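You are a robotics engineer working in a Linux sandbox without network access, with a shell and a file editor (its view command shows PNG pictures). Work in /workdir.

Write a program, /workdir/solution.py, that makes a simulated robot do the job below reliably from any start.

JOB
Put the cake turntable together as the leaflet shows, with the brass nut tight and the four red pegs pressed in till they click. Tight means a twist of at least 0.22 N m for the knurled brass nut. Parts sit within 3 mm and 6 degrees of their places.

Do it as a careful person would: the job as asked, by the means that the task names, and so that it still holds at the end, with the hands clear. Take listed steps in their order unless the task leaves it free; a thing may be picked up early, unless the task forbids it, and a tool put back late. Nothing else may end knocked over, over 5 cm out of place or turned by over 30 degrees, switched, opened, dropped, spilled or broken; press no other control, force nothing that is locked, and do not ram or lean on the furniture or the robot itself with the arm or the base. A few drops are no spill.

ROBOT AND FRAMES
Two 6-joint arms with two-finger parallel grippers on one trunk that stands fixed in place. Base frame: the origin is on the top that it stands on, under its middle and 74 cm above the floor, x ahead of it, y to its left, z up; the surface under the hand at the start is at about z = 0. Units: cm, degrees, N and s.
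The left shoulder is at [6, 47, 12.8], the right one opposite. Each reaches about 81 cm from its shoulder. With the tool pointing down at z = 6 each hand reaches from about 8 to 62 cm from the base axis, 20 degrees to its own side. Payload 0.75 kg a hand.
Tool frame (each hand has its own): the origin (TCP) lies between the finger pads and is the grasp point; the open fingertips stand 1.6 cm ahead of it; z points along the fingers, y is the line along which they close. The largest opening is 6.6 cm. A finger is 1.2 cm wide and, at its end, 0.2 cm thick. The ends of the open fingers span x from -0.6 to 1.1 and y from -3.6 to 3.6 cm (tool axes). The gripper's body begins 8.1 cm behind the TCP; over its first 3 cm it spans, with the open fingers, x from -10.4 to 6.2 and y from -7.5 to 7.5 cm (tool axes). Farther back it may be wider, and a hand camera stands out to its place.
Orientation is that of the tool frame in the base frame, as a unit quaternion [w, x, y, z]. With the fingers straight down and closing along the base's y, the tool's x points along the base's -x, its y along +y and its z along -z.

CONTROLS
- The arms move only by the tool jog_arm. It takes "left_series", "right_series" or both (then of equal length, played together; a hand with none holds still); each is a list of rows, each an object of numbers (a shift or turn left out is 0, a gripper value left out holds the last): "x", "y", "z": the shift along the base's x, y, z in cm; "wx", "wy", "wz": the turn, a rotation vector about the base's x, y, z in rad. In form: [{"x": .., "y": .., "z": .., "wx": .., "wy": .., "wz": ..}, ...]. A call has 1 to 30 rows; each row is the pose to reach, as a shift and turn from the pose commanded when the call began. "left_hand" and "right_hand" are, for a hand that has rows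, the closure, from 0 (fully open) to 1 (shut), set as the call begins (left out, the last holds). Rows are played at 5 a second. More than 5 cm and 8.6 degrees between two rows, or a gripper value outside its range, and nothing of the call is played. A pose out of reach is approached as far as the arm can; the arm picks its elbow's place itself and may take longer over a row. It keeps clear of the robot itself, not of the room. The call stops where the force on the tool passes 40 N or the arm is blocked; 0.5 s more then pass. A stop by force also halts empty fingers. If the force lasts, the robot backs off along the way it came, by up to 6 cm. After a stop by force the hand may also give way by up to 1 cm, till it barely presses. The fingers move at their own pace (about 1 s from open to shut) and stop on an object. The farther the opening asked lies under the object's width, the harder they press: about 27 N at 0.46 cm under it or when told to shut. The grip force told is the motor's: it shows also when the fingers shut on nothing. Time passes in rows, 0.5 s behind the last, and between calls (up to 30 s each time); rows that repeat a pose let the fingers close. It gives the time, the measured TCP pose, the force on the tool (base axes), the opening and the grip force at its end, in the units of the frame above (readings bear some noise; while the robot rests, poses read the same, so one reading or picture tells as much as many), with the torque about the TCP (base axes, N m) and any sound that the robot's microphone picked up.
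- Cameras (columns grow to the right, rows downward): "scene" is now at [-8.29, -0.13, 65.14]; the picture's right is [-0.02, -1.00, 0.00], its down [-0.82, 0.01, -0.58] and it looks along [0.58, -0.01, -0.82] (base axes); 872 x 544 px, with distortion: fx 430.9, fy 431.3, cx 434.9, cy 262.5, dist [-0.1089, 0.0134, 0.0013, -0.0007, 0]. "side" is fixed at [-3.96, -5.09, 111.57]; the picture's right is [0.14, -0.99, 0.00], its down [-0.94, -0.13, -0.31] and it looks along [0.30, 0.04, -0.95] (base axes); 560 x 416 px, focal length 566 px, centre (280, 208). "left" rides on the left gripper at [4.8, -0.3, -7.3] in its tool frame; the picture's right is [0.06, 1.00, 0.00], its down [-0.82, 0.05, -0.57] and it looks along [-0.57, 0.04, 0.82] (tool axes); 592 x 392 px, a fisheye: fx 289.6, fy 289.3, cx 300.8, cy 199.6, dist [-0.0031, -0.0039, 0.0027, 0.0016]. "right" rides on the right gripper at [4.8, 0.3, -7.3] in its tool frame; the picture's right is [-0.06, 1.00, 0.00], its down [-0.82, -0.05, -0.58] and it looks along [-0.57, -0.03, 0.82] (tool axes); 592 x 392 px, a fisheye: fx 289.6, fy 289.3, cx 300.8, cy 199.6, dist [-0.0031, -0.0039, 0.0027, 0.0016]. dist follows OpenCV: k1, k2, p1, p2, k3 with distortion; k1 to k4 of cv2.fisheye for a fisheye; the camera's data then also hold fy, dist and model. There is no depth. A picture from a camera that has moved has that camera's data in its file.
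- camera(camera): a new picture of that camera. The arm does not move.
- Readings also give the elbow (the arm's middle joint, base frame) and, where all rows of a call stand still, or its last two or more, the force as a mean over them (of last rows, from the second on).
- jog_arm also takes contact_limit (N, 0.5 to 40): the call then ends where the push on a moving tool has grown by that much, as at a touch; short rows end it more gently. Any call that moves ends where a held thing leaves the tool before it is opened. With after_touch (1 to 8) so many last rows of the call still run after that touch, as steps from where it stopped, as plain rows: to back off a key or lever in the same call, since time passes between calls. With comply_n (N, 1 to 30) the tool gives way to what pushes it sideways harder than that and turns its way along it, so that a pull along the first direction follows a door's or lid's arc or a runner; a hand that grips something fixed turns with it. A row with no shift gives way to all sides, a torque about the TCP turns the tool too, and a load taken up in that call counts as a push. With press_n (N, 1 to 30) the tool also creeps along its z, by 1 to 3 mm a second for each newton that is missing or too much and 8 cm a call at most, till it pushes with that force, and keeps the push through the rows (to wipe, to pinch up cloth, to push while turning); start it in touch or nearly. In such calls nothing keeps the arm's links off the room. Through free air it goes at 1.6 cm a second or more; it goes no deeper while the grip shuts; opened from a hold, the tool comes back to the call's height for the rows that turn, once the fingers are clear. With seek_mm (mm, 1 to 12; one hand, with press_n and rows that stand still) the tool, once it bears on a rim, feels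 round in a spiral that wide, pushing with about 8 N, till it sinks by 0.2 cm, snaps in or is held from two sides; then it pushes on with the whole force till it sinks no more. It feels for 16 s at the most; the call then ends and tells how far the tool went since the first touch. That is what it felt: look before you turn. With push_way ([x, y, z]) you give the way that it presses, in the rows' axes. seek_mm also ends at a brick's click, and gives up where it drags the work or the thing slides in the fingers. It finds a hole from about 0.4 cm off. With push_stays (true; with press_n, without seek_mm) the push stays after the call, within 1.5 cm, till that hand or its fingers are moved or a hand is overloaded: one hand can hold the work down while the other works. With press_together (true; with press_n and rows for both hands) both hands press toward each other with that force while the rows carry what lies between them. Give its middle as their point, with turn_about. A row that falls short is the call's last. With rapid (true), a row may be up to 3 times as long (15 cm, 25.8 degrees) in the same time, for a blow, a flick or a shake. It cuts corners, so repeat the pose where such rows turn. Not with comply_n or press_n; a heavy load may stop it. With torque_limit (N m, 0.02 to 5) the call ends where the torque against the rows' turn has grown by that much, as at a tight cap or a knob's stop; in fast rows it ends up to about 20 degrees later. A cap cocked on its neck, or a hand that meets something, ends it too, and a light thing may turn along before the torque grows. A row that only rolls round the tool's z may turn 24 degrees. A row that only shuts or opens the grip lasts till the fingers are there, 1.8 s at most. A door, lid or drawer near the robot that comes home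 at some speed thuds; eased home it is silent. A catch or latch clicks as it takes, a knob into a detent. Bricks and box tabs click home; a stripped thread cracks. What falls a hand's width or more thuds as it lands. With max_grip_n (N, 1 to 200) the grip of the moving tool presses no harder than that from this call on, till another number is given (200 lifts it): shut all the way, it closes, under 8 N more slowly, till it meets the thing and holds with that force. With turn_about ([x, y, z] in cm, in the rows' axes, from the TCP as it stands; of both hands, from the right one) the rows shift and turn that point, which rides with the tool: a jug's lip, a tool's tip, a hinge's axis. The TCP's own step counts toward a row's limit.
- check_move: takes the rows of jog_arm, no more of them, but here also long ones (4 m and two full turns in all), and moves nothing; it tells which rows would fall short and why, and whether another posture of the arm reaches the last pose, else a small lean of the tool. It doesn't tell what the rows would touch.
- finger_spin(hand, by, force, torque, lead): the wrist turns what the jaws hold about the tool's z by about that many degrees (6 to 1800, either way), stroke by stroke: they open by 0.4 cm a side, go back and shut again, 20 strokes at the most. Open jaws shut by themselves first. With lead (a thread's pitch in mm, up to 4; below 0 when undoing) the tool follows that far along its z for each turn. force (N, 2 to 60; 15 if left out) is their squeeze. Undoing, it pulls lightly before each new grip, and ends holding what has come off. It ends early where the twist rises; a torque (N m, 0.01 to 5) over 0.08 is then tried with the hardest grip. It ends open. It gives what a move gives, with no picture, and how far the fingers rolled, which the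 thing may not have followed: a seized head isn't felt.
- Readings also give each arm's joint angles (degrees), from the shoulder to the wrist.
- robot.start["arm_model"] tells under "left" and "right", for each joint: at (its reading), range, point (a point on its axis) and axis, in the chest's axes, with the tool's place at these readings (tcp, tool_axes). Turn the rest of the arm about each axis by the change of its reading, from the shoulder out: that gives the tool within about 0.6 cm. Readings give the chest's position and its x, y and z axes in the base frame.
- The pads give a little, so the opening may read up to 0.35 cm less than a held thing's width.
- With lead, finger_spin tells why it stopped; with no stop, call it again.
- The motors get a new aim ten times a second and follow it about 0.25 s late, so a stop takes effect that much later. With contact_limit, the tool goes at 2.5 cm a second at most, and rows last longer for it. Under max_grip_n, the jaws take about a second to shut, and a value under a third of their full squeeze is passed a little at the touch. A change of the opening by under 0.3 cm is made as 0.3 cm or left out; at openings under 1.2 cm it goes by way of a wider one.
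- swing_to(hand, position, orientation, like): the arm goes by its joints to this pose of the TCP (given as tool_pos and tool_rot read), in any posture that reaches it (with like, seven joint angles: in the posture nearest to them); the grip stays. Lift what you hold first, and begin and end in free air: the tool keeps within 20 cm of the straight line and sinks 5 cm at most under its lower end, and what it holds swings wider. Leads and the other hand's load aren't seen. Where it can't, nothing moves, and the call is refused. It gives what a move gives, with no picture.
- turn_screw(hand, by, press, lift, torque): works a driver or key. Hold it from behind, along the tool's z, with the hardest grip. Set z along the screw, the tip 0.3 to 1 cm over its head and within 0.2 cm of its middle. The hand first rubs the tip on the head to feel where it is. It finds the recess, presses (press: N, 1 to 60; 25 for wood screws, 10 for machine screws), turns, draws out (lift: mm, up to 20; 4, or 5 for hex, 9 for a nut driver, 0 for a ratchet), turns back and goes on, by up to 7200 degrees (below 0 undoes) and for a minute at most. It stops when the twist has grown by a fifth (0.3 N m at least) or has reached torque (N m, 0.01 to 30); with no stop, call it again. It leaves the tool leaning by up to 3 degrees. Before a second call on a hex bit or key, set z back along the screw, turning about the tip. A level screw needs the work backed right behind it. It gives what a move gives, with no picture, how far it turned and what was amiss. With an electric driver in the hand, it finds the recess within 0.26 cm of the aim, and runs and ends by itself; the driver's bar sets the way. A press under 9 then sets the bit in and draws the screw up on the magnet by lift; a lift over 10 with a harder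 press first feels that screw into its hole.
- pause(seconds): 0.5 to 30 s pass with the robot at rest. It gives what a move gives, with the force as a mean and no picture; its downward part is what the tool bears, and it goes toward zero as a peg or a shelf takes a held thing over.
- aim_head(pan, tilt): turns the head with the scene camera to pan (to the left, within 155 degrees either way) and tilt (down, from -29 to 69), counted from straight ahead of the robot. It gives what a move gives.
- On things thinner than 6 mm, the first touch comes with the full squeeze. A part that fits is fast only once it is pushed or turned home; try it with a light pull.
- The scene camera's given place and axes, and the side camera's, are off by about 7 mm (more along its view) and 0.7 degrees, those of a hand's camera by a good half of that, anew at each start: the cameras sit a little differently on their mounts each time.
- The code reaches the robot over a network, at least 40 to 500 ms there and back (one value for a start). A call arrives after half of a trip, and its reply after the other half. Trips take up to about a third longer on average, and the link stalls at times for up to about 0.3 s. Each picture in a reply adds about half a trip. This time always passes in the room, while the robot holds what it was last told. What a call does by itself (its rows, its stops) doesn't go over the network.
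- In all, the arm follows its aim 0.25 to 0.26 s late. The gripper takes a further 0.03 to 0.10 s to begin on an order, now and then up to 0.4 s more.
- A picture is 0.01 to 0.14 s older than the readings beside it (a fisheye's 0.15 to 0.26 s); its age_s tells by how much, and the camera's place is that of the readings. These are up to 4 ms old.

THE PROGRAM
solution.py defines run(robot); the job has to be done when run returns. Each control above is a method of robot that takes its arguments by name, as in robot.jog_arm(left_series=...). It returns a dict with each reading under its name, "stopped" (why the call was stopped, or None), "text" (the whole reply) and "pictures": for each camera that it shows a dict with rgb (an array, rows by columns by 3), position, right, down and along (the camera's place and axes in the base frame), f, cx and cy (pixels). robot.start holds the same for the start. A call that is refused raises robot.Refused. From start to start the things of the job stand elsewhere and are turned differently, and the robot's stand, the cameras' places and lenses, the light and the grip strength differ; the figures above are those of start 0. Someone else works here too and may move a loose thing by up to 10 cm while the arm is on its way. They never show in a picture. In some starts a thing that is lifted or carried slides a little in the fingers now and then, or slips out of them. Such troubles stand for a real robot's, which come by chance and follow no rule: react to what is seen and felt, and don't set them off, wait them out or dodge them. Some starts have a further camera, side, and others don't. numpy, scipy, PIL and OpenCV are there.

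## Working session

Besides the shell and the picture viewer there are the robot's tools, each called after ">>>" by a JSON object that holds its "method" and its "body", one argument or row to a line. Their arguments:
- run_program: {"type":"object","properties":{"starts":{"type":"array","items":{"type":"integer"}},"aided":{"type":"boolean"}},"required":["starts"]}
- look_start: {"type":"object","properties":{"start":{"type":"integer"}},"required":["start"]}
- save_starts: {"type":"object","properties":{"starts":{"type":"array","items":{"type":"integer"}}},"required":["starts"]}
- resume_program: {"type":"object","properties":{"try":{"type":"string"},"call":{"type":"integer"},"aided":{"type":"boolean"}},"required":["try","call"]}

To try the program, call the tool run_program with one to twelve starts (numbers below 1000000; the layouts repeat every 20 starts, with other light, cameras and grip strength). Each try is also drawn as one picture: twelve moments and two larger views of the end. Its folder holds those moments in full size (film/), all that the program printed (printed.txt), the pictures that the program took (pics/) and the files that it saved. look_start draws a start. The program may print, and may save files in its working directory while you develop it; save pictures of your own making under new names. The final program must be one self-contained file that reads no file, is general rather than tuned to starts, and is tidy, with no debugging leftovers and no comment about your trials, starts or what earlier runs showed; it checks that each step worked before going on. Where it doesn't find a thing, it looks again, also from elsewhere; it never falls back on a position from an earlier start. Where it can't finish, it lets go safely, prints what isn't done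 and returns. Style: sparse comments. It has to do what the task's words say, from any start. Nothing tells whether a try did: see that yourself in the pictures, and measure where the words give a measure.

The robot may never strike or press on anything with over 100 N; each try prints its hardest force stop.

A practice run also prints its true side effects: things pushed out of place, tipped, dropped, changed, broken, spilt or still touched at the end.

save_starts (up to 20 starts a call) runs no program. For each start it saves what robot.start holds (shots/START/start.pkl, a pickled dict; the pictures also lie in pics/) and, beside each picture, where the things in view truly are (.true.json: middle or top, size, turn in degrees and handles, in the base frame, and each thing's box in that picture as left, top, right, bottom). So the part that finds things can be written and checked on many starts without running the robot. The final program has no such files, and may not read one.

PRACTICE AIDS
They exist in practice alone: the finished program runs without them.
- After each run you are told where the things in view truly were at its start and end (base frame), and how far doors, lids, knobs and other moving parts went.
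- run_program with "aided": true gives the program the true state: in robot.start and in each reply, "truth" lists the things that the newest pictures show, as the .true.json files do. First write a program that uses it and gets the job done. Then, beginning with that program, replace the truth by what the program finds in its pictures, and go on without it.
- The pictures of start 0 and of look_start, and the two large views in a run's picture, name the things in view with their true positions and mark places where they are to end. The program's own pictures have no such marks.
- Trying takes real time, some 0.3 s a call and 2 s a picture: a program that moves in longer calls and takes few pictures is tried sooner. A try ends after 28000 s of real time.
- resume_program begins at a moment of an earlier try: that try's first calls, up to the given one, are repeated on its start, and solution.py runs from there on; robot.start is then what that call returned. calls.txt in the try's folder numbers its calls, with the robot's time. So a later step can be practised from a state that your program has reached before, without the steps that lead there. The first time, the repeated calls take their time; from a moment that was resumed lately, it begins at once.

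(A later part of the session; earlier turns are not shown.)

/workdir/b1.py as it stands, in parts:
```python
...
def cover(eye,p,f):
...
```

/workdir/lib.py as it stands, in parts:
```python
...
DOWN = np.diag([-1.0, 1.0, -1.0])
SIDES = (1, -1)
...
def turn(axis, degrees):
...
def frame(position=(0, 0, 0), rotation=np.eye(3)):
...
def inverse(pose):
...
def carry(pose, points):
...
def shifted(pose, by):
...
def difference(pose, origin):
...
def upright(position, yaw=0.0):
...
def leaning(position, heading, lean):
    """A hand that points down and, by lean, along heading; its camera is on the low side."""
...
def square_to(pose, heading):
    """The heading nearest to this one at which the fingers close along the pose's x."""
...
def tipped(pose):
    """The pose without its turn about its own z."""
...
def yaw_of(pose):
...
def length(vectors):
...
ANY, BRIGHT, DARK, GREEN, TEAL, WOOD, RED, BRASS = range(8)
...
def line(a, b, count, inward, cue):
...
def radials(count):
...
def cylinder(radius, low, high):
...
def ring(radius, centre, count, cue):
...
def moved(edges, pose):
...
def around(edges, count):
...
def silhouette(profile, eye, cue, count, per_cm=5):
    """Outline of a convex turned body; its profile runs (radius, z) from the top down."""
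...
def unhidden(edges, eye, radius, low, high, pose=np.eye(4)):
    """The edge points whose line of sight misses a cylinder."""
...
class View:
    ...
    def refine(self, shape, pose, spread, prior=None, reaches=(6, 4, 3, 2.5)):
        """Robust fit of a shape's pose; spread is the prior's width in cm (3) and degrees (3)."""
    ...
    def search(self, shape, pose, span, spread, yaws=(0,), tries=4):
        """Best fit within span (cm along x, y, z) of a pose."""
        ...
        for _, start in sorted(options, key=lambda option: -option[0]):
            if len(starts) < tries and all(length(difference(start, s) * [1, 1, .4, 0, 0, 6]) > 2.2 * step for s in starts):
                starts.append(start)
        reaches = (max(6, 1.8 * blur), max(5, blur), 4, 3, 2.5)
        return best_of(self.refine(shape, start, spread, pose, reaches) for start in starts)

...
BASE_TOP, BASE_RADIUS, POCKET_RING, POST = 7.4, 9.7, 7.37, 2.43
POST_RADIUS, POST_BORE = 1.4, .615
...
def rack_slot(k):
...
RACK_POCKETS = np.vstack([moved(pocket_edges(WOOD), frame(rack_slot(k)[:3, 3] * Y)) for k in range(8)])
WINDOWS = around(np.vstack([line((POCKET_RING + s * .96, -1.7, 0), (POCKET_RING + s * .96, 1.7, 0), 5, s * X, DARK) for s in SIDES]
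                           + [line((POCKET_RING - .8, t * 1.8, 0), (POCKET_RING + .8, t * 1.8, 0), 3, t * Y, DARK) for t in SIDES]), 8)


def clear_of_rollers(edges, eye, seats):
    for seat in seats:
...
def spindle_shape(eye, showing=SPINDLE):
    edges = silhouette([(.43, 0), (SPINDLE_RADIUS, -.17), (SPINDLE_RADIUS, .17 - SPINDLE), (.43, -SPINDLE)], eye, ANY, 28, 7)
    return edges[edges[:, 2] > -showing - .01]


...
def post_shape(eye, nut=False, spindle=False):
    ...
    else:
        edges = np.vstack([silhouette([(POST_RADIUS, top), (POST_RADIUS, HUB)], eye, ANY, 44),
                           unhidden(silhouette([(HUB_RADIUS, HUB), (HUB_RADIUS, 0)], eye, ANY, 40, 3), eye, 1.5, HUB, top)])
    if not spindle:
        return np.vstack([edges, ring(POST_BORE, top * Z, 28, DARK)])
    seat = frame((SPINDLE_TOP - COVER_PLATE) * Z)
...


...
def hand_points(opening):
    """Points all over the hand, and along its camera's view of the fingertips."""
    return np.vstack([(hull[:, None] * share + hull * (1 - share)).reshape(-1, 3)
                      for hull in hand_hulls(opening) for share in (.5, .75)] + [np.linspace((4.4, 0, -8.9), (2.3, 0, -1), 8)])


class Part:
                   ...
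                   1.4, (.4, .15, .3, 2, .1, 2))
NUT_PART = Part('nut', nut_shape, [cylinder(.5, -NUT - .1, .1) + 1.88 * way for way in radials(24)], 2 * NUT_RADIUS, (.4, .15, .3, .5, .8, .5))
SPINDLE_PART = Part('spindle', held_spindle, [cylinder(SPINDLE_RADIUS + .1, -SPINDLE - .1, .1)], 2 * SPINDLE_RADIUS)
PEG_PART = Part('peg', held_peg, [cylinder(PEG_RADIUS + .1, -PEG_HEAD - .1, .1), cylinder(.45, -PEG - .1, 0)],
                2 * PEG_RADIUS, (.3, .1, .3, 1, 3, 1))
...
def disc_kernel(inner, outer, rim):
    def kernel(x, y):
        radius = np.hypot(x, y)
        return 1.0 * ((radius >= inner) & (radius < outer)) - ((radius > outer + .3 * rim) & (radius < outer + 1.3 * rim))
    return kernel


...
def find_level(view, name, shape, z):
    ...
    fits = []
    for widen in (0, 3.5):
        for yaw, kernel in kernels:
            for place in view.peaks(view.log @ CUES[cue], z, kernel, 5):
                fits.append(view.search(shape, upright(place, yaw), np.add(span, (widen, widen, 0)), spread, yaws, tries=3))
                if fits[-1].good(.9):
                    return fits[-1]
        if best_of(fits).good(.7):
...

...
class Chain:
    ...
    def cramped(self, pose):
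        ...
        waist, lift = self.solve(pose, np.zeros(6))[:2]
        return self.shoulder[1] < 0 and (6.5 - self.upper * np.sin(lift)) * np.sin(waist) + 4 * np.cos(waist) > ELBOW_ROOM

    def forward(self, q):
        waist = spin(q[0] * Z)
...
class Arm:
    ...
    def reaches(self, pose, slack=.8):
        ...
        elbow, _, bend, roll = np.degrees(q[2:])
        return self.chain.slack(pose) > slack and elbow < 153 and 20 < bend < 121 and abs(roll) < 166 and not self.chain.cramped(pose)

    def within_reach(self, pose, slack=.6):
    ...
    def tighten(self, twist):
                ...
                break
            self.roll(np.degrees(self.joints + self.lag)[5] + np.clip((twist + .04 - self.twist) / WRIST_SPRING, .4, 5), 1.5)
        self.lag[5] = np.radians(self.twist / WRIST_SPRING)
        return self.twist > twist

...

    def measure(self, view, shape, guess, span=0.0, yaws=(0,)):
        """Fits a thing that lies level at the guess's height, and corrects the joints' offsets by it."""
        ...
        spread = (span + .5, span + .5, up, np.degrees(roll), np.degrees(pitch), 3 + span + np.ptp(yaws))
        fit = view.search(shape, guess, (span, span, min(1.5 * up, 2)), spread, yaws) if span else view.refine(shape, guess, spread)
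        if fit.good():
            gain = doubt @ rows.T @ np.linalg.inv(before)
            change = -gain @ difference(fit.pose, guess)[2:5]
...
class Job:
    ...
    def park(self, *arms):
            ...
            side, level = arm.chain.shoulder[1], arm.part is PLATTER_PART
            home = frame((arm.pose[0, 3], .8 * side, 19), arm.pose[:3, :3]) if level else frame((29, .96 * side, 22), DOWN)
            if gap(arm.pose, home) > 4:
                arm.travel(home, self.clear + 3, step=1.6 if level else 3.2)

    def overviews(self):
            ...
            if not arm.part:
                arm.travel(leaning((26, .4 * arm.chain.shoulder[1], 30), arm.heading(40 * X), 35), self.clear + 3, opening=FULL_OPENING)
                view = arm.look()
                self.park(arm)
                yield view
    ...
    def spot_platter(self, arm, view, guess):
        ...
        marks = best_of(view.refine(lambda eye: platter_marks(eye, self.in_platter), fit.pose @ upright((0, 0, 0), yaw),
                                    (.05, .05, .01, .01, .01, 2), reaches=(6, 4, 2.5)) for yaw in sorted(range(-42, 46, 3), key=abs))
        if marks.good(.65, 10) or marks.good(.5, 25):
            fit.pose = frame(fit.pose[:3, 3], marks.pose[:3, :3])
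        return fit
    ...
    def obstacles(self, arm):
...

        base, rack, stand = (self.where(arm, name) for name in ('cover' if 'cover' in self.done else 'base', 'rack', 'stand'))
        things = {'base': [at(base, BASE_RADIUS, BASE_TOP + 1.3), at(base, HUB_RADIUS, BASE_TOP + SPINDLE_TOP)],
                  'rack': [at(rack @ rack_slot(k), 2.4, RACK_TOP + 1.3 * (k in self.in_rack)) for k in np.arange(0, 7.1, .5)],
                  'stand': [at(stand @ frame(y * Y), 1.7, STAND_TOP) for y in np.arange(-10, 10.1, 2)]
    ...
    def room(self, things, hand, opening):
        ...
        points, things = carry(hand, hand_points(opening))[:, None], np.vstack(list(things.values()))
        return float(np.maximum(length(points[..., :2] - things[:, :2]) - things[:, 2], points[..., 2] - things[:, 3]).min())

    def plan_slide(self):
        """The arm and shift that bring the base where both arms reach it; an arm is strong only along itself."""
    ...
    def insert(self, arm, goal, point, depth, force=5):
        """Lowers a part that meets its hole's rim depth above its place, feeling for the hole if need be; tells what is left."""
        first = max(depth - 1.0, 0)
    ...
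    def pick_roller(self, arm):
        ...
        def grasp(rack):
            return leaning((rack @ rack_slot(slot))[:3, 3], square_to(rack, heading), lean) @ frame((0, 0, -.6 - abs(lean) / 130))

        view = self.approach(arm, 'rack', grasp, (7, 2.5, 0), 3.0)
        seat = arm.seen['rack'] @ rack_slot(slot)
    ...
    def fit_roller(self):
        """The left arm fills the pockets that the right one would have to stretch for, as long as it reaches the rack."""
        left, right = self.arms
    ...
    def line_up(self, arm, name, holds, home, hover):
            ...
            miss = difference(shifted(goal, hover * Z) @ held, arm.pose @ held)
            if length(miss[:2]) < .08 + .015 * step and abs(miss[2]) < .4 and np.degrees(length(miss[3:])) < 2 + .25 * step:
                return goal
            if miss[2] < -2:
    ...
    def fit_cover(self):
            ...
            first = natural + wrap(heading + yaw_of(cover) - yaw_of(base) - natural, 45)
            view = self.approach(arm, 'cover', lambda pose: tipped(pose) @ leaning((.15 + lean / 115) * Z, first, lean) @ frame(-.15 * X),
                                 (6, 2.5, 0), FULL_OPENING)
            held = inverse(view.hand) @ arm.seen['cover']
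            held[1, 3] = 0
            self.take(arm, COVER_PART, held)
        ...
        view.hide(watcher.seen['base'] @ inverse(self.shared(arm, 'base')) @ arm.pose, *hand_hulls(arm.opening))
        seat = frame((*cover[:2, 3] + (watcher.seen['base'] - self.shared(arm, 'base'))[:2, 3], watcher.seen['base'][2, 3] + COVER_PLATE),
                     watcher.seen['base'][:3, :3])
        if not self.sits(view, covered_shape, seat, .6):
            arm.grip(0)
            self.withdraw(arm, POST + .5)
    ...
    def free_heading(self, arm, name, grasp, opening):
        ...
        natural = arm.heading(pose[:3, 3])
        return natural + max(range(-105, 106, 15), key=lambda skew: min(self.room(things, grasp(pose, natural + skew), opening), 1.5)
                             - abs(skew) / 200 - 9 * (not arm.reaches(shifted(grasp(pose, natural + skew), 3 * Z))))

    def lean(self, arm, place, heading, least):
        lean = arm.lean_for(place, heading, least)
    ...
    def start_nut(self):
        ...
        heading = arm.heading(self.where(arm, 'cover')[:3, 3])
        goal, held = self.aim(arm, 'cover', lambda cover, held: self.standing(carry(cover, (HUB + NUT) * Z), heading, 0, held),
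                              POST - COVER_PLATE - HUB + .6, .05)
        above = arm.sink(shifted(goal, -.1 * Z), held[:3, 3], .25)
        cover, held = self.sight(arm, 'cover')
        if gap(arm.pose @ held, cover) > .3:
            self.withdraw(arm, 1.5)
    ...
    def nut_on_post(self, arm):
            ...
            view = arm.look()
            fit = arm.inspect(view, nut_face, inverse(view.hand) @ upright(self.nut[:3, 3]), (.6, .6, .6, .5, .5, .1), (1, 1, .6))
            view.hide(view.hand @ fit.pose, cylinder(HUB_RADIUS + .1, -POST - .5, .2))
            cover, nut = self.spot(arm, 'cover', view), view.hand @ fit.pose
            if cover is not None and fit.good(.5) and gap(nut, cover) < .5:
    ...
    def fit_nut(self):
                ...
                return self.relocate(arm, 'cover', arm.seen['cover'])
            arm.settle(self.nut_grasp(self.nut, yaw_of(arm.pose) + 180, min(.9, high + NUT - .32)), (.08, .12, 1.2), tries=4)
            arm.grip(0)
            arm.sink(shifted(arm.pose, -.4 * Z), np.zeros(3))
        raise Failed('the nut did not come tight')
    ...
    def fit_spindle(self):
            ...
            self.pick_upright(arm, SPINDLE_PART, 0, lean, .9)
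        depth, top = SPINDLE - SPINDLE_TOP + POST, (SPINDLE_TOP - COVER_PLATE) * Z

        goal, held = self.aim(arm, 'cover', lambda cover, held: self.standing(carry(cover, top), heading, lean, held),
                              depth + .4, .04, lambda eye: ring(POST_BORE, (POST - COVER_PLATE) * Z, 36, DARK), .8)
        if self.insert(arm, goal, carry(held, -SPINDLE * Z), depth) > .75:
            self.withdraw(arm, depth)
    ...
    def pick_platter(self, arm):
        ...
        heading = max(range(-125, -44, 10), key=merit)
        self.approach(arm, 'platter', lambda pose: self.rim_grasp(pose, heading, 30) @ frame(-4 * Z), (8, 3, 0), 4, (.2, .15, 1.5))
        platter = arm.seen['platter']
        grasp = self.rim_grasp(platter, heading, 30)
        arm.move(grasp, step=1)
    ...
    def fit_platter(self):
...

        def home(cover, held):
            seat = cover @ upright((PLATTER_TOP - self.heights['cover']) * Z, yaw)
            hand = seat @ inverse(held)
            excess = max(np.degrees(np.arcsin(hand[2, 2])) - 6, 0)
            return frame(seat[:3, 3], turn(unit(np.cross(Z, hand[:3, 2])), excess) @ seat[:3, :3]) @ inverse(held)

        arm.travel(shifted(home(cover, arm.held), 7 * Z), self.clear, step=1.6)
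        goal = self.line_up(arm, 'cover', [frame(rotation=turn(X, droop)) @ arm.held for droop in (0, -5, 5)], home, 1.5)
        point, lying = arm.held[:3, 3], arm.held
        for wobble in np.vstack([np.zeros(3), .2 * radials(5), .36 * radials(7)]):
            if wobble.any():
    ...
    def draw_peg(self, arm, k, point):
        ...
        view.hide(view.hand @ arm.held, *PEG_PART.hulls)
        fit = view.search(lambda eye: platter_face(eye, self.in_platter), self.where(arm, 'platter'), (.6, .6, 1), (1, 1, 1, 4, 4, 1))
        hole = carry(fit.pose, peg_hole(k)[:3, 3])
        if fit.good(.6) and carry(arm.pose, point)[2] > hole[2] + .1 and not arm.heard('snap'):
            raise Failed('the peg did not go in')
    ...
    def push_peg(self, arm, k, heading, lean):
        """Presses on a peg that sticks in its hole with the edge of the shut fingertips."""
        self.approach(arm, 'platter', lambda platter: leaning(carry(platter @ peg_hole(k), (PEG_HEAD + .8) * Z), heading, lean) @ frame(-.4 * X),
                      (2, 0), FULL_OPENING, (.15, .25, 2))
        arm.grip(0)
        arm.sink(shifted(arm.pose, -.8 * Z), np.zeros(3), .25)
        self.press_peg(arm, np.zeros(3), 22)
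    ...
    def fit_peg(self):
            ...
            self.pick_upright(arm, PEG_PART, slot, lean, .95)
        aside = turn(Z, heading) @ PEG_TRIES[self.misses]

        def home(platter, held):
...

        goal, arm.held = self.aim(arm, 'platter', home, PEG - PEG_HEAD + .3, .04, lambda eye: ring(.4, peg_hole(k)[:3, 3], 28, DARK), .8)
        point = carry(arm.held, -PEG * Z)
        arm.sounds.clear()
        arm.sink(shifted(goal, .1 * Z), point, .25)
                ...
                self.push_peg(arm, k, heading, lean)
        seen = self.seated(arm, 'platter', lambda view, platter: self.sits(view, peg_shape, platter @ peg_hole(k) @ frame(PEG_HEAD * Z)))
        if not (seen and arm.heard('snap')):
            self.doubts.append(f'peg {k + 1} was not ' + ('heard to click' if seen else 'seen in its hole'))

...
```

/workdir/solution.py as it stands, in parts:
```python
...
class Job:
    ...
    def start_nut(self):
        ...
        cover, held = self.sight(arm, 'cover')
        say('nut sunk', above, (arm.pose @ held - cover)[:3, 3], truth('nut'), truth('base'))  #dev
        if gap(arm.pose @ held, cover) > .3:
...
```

```bash
cd /workdir && cat > /tmp/e.py <<'EOF'
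from sub import *
sub(V, """            if len(starts) < tries and all(length(difference(start, s) * [1, 1, .4, 0, 0, 6]) > 2.2 * step
                                           for s in starts):
""", """            apart = (length(difference(start, other) * [1, 1, .4, 0, 0, 6]) > 2.2 * step for other in starts)
            if len(starts) < tries and all(apart):
""")
sub(S, """WINDOWS = around(np.vstack([line((POCKET_RING + s * .96, -1.7, 0), (POCKET_RING + s * .96, 1.7, 0), 5, s * X, DARK)
                            for s in SIDES]
                           + [line((POCKET_RING - .8, t * 1.8, 0), (POCKET_RING + .8, t * 1.8, 0), 3, t * Y, DARK)
                              for t in SIDES]), 8)
""", """WINDOW = np.vstack([line((s * .96, -1.7, 0), (s * .96, 1.7, 0), 5, s * X, DARK) for s in SIDES]
                   + [line((-.8, t * 1.8, 0), (.8, t * 1.8, 0), 3, t * Y, DARK) for t in SIDES])
WINDOWS = around(moved(WINDOW, frame((POCKET_RING, 0, 0))), 8)
""")
sub(S, """    edges = silhouette([(.43, 0), (SPINDLE_RADIUS, -.17), (SPINDLE_RADIUS, .17 - SPINDLE), (.43, -SPINDLE)], eye, ANY,
                       28, 7)
""", """    profile = [(.43, 0), (SPINDLE_RADIUS, -.17), (SPINDLE_RADIUS, .17 - SPINDLE), (.43, -SPINDLE)]
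    edges = silhouette(profile, eye, ANY, 28, 7)
""")
sub(S, """        edges = np.vstack([silhouette([(POST_RADIUS, top), (POST_RADIUS, HUB)], eye, ANY, 44),
                           unhidden(silhouette([(HUB_RADIUS, HUB), (HUB_RADIUS, 0)], eye, ANY, 40, 3), eye, 1.5, HUB,
                                    top)])
""", """        hub = unhidden(silhouette([(HUB_RADIUS, HUB), (HUB_RADIUS, 0)], eye, ANY, 40, 3), eye, 1.5, HUB, top)
        edges = np.vstack([silhouette([(POST_RADIUS, top), (POST_RADIUS, HUB)], eye, ANY, 44), hub])
""")
sub(S, """    return np.vstack([(hull[:, None] * share + hull * (1 - share)).reshape(-1, 3)
                      for hull in hand_hulls(opening) for share in (.5, .75)] + [np.linspace((4.4, 0, -8.9),
                                                                                             (2.3, 0, -1), 8)])
""", """    inside = [(hull[:, None] * share + hull * (1 - share)).reshape(-1, 3)
              for hull in hand_hulls(opening) for share in (.5, .75)]
    return np.vstack(inside + [np.linspace((4.4, 0, -8.9), (2.3, 0, -1), 8)])
""")
sub(S, """NUT_PART = Part('nut', nut_shape, [cylinder(.5, -NUT - .1, .1) + 1.88 * way for way in radials(24)], 2 * NUT_RADIUS,
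                (.4, .15, .3, .5, .8, .5))
""", """NUT_PART = Part('nut', nut_shape, [cylinder(.5, -NUT - .1, .1) + 1.88 * way for way in radials(24)],
                2 * NUT_RADIUS, (.4, .15, .3, .5, .8, .5))
""")
sub(D, """        return 1.0 * ((radius >= inner) & (radius < outer)) - ((radius > outer + .3 * rim) & (radius < outer
                                                                                              + 1.3 * rim))
""", """        beyond = (radius > outer + .3 * rim) & (radius < outer + 1.3 * rim)
        return 1.0 * ((radius >= inner) & (radius < outer)) - beyond
""")
sub(D, """    for widen in (0, 3.5):
""", """    for extent in (span, np.add(span, (3.5, 3.5, 0))):
""")
sub(D, """                fits.append(view.search(shape, upright(place, yaw), np.add(span, (widen, widen, 0)), spread, yaws,
                                        tries=3))
""", """                fits.append(view.search(shape, upright(place, yaw), extent, spread, yaws, tries=3))
""")
sub(A, """        return self.shoulder[1] < 0 and (6.5
                                         - self.upper * np.sin(lift)) * np.sin(waist) + 4 * np.cos(waist) > ELBOW_ROOM
""", """        out = (6.5 - self.upper * np.sin(lift)) * np.sin(waist) + 4 * np.cos(waist)
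        return self.shoulder[1] < 0 and out > ELBOW_ROOM
""")
sub(A, """        return self.chain.slack(pose) > slack and elbow < 153 and 20 < bend < 121 and abs(roll) < 166 and not self.chain.cramped(pose)
""", """        in_range = elbow < 153 and 20 < bend < 121 and abs(roll) < 166
        return in_range and self.chain.slack(pose) > slack and not self.chain.cramped(pose)
""")
sub(A, """            self.roll(np.degrees(self.joints + self.lag)[5] + np.clip((twist + .04 - self.twist) / WRIST_SPRING, .4, 5),
                      1.5)
""", """            step = np.clip((twist + .04 - self.twist) / WRIST_SPRING, .4, 5)
            self.roll(np.degrees(self.joints + self.lag)[5] + step, 1.5)
""")
sub(A, """        fit = view.search(shape, guess, (span, span, min(1.5 * up, 2)), spread,
                          yaws) if span else view.refine(shape, guess, spread)
""", """        fit = view.search(shape, guess, (span, span, min(1.5 * up, 2)), spread, yaws)
""")
sub(A, "def measure(self, view, shape, guess, span=0.0, yaws=(0,)):", "def measure(self, view, shape, guess, span, yaws=(0,)):")
sub(J, """            home = frame((arm.pose[0, 3], .8 * side, 19), arm.pose[:3, :3]) if level else frame((29, .96 * side, 22),
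                                                                                                DOWN)
""", """            home = frame((29, .96 * side, 22), DOWN)
            if level:
                home = frame((arm.pose[0, 3], .8 * side, 19), arm.pose[:3, :3])
""")
sub(J, """                arm.travel(leaning((26, .4 * arm.chain.shoulder[1], 30), arm.heading(40 * X), 35), self.clear + 3,
                           opening=FULL_OPENING)
""", """                lookout = leaning((26, .4 * arm.chain.shoulder[1], 30), arm.heading(40 * X), 35)
                arm.travel(lookout, self.clear + 3, opening=FULL_OPENING)
""")
sub(J, """                                    (.05, .05, .01, .01, .01,
                                     2), reaches=(6, 4, 2.5)) for yaw in sorted(range(-42, 46, 3), key=abs))
""", """                                    (.05, .05, .01, .01, .01, 2), reaches=(6, 4, 2.5))
                        for yaw in sorted(range(-42, 46, 3), key=abs))
""")
sub(J, """        base, rack, stand = (self.where(arm, name)
                             for name in ('cover' if 'cover' in self.done else 'base', 'rack', 'stand'))
""", """        base = self.where(arm, 'cover' if 'cover' in self.done else 'base')
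        rack, stand = self.where(arm, 'rack'), self.where(arm, 'stand')
""")
sub(J, """        return float(np.maximum(length(points[..., :2] - things[:, :2]) - things[:, 2],
                                points[..., 2] - things[:, 3]).min())
""", """        beside, above = length(points[..., :2] - things[:, :2]) - things[:, 2], points[..., 2] - things[:, 3]
        return float(np.maximum(beside, above).min())
""")
sub(J, '"""Lowers a part that meets its hole\'s rim depth above its place, feeling for the hole if need be; tells what is left."""',
       '"""Lowers a part by a depth into its hole, feeling for the hole if need be; tells what is left."""')
sub(J, """            return leaning((rack @ rack_slot(slot))[:3, 3], square_to(rack, heading),
                           lean) @ frame((0, 0, -.6 - abs(lean) / 130))
""", """            middle = (rack @ rack_slot(slot))[:3, 3]
            return leaning(middle, square_to(rack, heading), lean) @ frame((0, 0, -.6 - abs(lean) / 130))
""")
sub(J, '"""The left arm fills the pockets that the right one would have to stretch for, as long as it reaches the rack."""',
       '"""The left arm, while it reaches the rack, fills the pockets that the right one would have to stretch for."""')
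sub(J, """            if length(miss[:2]) < .08 + .015 * step and abs(miss[2]) < .4 and np.degrees(length(miss[3:])) < 2 + .25 * step:
""", """            across, degrees = length(miss[:2]), np.degrees(length(miss[3:]))
            if across < .08 + .015 * step and abs(miss[2]) < .4 and degrees < 2 + .25 * step:
""")
sub(J, """            view = self.approach(arm, 'cover', lambda pose: tipped(pose) @ leaning((.15 + lean / 115) * Z, first,
                                                                                   lean) @ frame(-.15 * X),
                                 (6, 2.5, 0), FULL_OPENING)
""", """            grasp = leaning((.15 + lean / 115) * Z, first, lean) @ frame(-.15 * X)
            view = self.approach(arm, 'cover', lambda pose: tipped(pose) @ grasp, (6, 2.5, 0), FULL_OPENING)
""")
sub(J, """        seat = frame((*cover[:2, 3] + (watcher.seen['base'] - self.shared(arm, 'base'))[:2, 3],
                      watcher.seen['base'][2, 3] + COVER_PLATE),
                     watcher.seen['base'][:3, :3])
""", """        aside = (cover - self.shared(arm, 'base'))[:2, 3]
        seat = shifted(watcher.seen['base'], (*aside, COVER_PLATE))
""")
sub(J, """        return natural + max(range(-105, 106, 15),
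                             key=lambda skew: min(self.room(things, grasp(pose, natural + skew), opening), 1.5)
                             - abs(skew) / 200 - 9 * (not arm.reaches(shifted(grasp(pose, natural + skew), 3 * Z))))
""", """
        def merit(skew):
            hand = grasp(pose, natural + skew)
            room = self.room(things, hand, opening)
            return min(room, 1.5) - abs(skew) / 200 - 9 * (not arm.reaches(shifted(hand, 3 * Z)))

        return natural + max(range(-105, 106, 15), key=merit)
""")
sub(J, """        goal, held = self.aim(arm, 'cover', lambda cover,
                              held: self.standing(carry(cover, (HUB + NUT) * Z), heading, 0, held),
                              POST - COVER_PLATE - HUB + .6, .05)
        above = arm.sink(shifted(goal, -.1 * Z), held[:3, 3], .25)
""", """
        def home(cover, held):
            return self.standing(carry(cover, (HUB + NUT) * Z), heading, 0, held)

        goal, held = self.aim(arm, 'cover', home, POST - COVER_PLATE - HUB + .6, .05)
        arm.sink(shifted(goal, -.1 * Z), held[:3, 3], .25)
""")
sub(J, "say('nut sunk', above, ", "say('nut sunk', ")
sub(J, """            fit = arm.inspect(view, nut_face, inverse(view.hand) @ upright(self.nut[:3, 3]), (.6, .6, .6, .5, .5, .1),
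                              (1, 1, .6))
""", """            guess = inverse(view.hand) @ upright(self.nut[:3, 3])
            fit = arm.inspect(view, nut_face, guess, (.6, .6, .6, .5, .5, .1), (1, 1, .6))
""")
sub(J, """            arm.settle(self.nut_grasp(self.nut, yaw_of(arm.pose) + 180, min(.9, high + NUT - .32)), (.08, .12, 1.2),
                       tries=4)
""", """            grasp = self.nut_grasp(self.nut, yaw_of(arm.pose) + 180, min(.9, high + NUT - .32))
            arm.settle(grasp, (.08, .12, 1.2), tries=4)
""")
sub(J, """        depth, top = SPINDLE - SPINDLE_TOP + POST, (SPINDLE_TOP - COVER_PLATE) * Z

        goal, held = self.aim(arm, 'cover', lambda cover, held: self.standing(carry(cover, top), heading, lean, held),
                              depth + .4, .04, lambda eye: ring(POST_BORE, (POST - COVER_PLATE) * Z, 36, DARK), .8)
""", """        depth, bore = SPINDLE - SPINDLE_TOP + POST, ring(POST_BORE, (POST - COVER_PLATE) * Z, 36, DARK)

        def home(cover, held):
            return self.standing(carry(cover, (SPINDLE_TOP - COVER_PLATE) * Z), heading, lean, held)

        goal, held = self.aim(arm, 'cover', home, depth + .4, .04, lambda eye: bore, .8)
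""")
sub(J, """        self.approach(arm, 'platter', lambda pose: self.rim_grasp(pose, heading, 30) @ frame(-4 * Z), (8, 3, 0), 4,
                      (.2, .15, 1.5))
""", """        self.approach(arm, 'platter', lambda pose: self.rim_grasp(pose, heading, 30) @ frame(-4 * Z),
                      (8, 3, 0), 4, (.2, .15, 1.5))
""")
sub(J, """        goal = self.line_up(arm, 'cover', [frame(rotation=turn(X, droop)) @ arm.held for droop in (0, -5, 5)], home,
                            1.5)
""", """        holds = [frame(rotation=turn(X, droop)) @ arm.held for droop in (0, -5, 5)]
        goal = self.line_up(arm, 'cover', holds, home, 1.5)
""")
sub(J, """        fit = view.search(lambda eye: platter_face(eye, self.in_platter), self.where(arm, 'platter'), (.6, .6, 1),
                          (1, 1, 1, 4, 4, 1))
""", """        fit = view.search(lambda eye: platter_face(eye, self.in_platter), self.where(arm, 'platter'),
                          (.6, .6, 1), (1, 1, 1, 4, 4, 1))
""")
sub(J, """        self.approach(arm, 'platter', lambda platter: leaning(carry(platter @ peg_hole(k), (PEG_HEAD + .8) * Z),
                                                              heading, lean) @ frame(-.4 * X),
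                      (2, 0), FULL_OPENING, (.15, .25, 2))
""", """        def above(platter):
            return leaning(carry(platter @ peg_hole(k), (PEG_HEAD + .8) * Z), heading, lean) @ frame(-.4 * X)

        self.approach(arm, 'platter', above, (2, 0), FULL_OPENING, (.15, .25, 2))
""")
sub(J, """        aside = turn(Z, heading) @ PEG_TRIES[self.misses]
""", """        aside, rim = turn(Z, heading) @ PEG_TRIES[self.misses], ring(.4, peg_hole(k)[:3, 3], 28, DARK)
""")
sub(J, """        goal, arm.held = self.aim(arm, 'platter', home, PEG - PEG_HEAD + .3, .04,
                                  lambda eye: ring(.4, peg_hole(k)[:3, 3], 28, DARK), .8)
""", """        goal, arm.held = self.aim(arm, 'platter', home, PEG - PEG_HEAD + .3, .04, lambda eye: rim, .8)
""")
sub(J, """        seen = self.seated(arm, 'platter', lambda view,
                           platter: self.sits(view, peg_shape, platter @ peg_hole(k) @ frame(PEG_HEAD * Z)))
""", """        seat = peg_hole(k) @ frame(PEG_HEAD * Z)
        seen = self.seated(arm, 'platter', lambda view, platter: self.sits(view, peg_shape, platter @ seat))
""")
EOF
PYTHONPATH=. python3 /tmp/e.py && grep -n "\.measure(" src/*.py | cut -c1-150; python3 build.py final && awk 'length>120' solution.py | wc -l && python3 unused.py && python3 -c "
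import lib, numpy as np, importlib.util, glob
src=''.join(open(f).read() for f in sorted(glob.glob('src_v7/*.py')))
clean=''.join(l for l in src.splitlines(True) if not l.rstrip().endswith('#dev'))
old={}; exec(clean,old)
eye=np.array([5.,-9,20])
print(abs(old['WINDOWS']-lib.WINDOWS).max())
for n in ('spindle_shape','post_shape','cover_shape','covered_shape'): print(n,abs(old[n](eye)-getattr(lib,n)(eye)).max())
print(abs(old['hand_points'](3)-lib.hand_points(3)).max())
x=np.linspace(-15,15,91); print(abs(old['disc_kernel'](0,9.5,2)(x[:,None],x)-lib.disc_kernel(0,9.5,2)(x[:,None],x)).max())
"; wc -l solution.py; grep -n -E "#|say\(|snap\(|truth|open\(|_SPY|checkpoint" solution.py | cut -c1-140
```

```text
src/f_job.py:102:            fit = arm.measure(view, shape, guess, 2.2 if fresh else .8)
src/f_job.py:104:                fit = arm.measure(view, shape, guess, 4, (-8, 0, 8))
src/f_job.py:118:        fit = arm.measure(view, lambda eye: platter_face(eye, self.in_platter), guess, .8)
src/f_job.py:120:            fit = arm.measure(view, platter_rim, guess, 4)
0
unused ['_', '__init__', 'run']
undefined []
1907 lines; >120: 0 >130: 0 max 120
0.0
spindle_shape 0.0
post_shape 0.0
cover_shape 0.0
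covered_shape 0.0
0.0
0.0
1906 solution.py
99:# An outline is an array of edge points: place, tangent, inward direction, colour cue.
360:# Sizes in cm. A part's frame lies in its top face; a roller's in its middle, x along the axle.
671:# The fingertips' middle in the tool frame.
673:# A joint that moves rests this far (degrees) behind its aim, and sags by SAG.
677:# N m for each degree that the last joint lags behind its aim.
679:# N for each cm that the aim lies below a hand that bears on something.
681:# The elbow may stand out this far to the right of the right shoulder, where the wall is.
1036:# Height of the fingertips at which a hand passes over everything.
1038:# The parts that lie free on the table.
1040:# The least twist read at the wrist when the nut counts as tight, in N m; the wrist's friction is part of it.
1042:# Where a peg is aimed, one try after another, from where its hole is seen.
```

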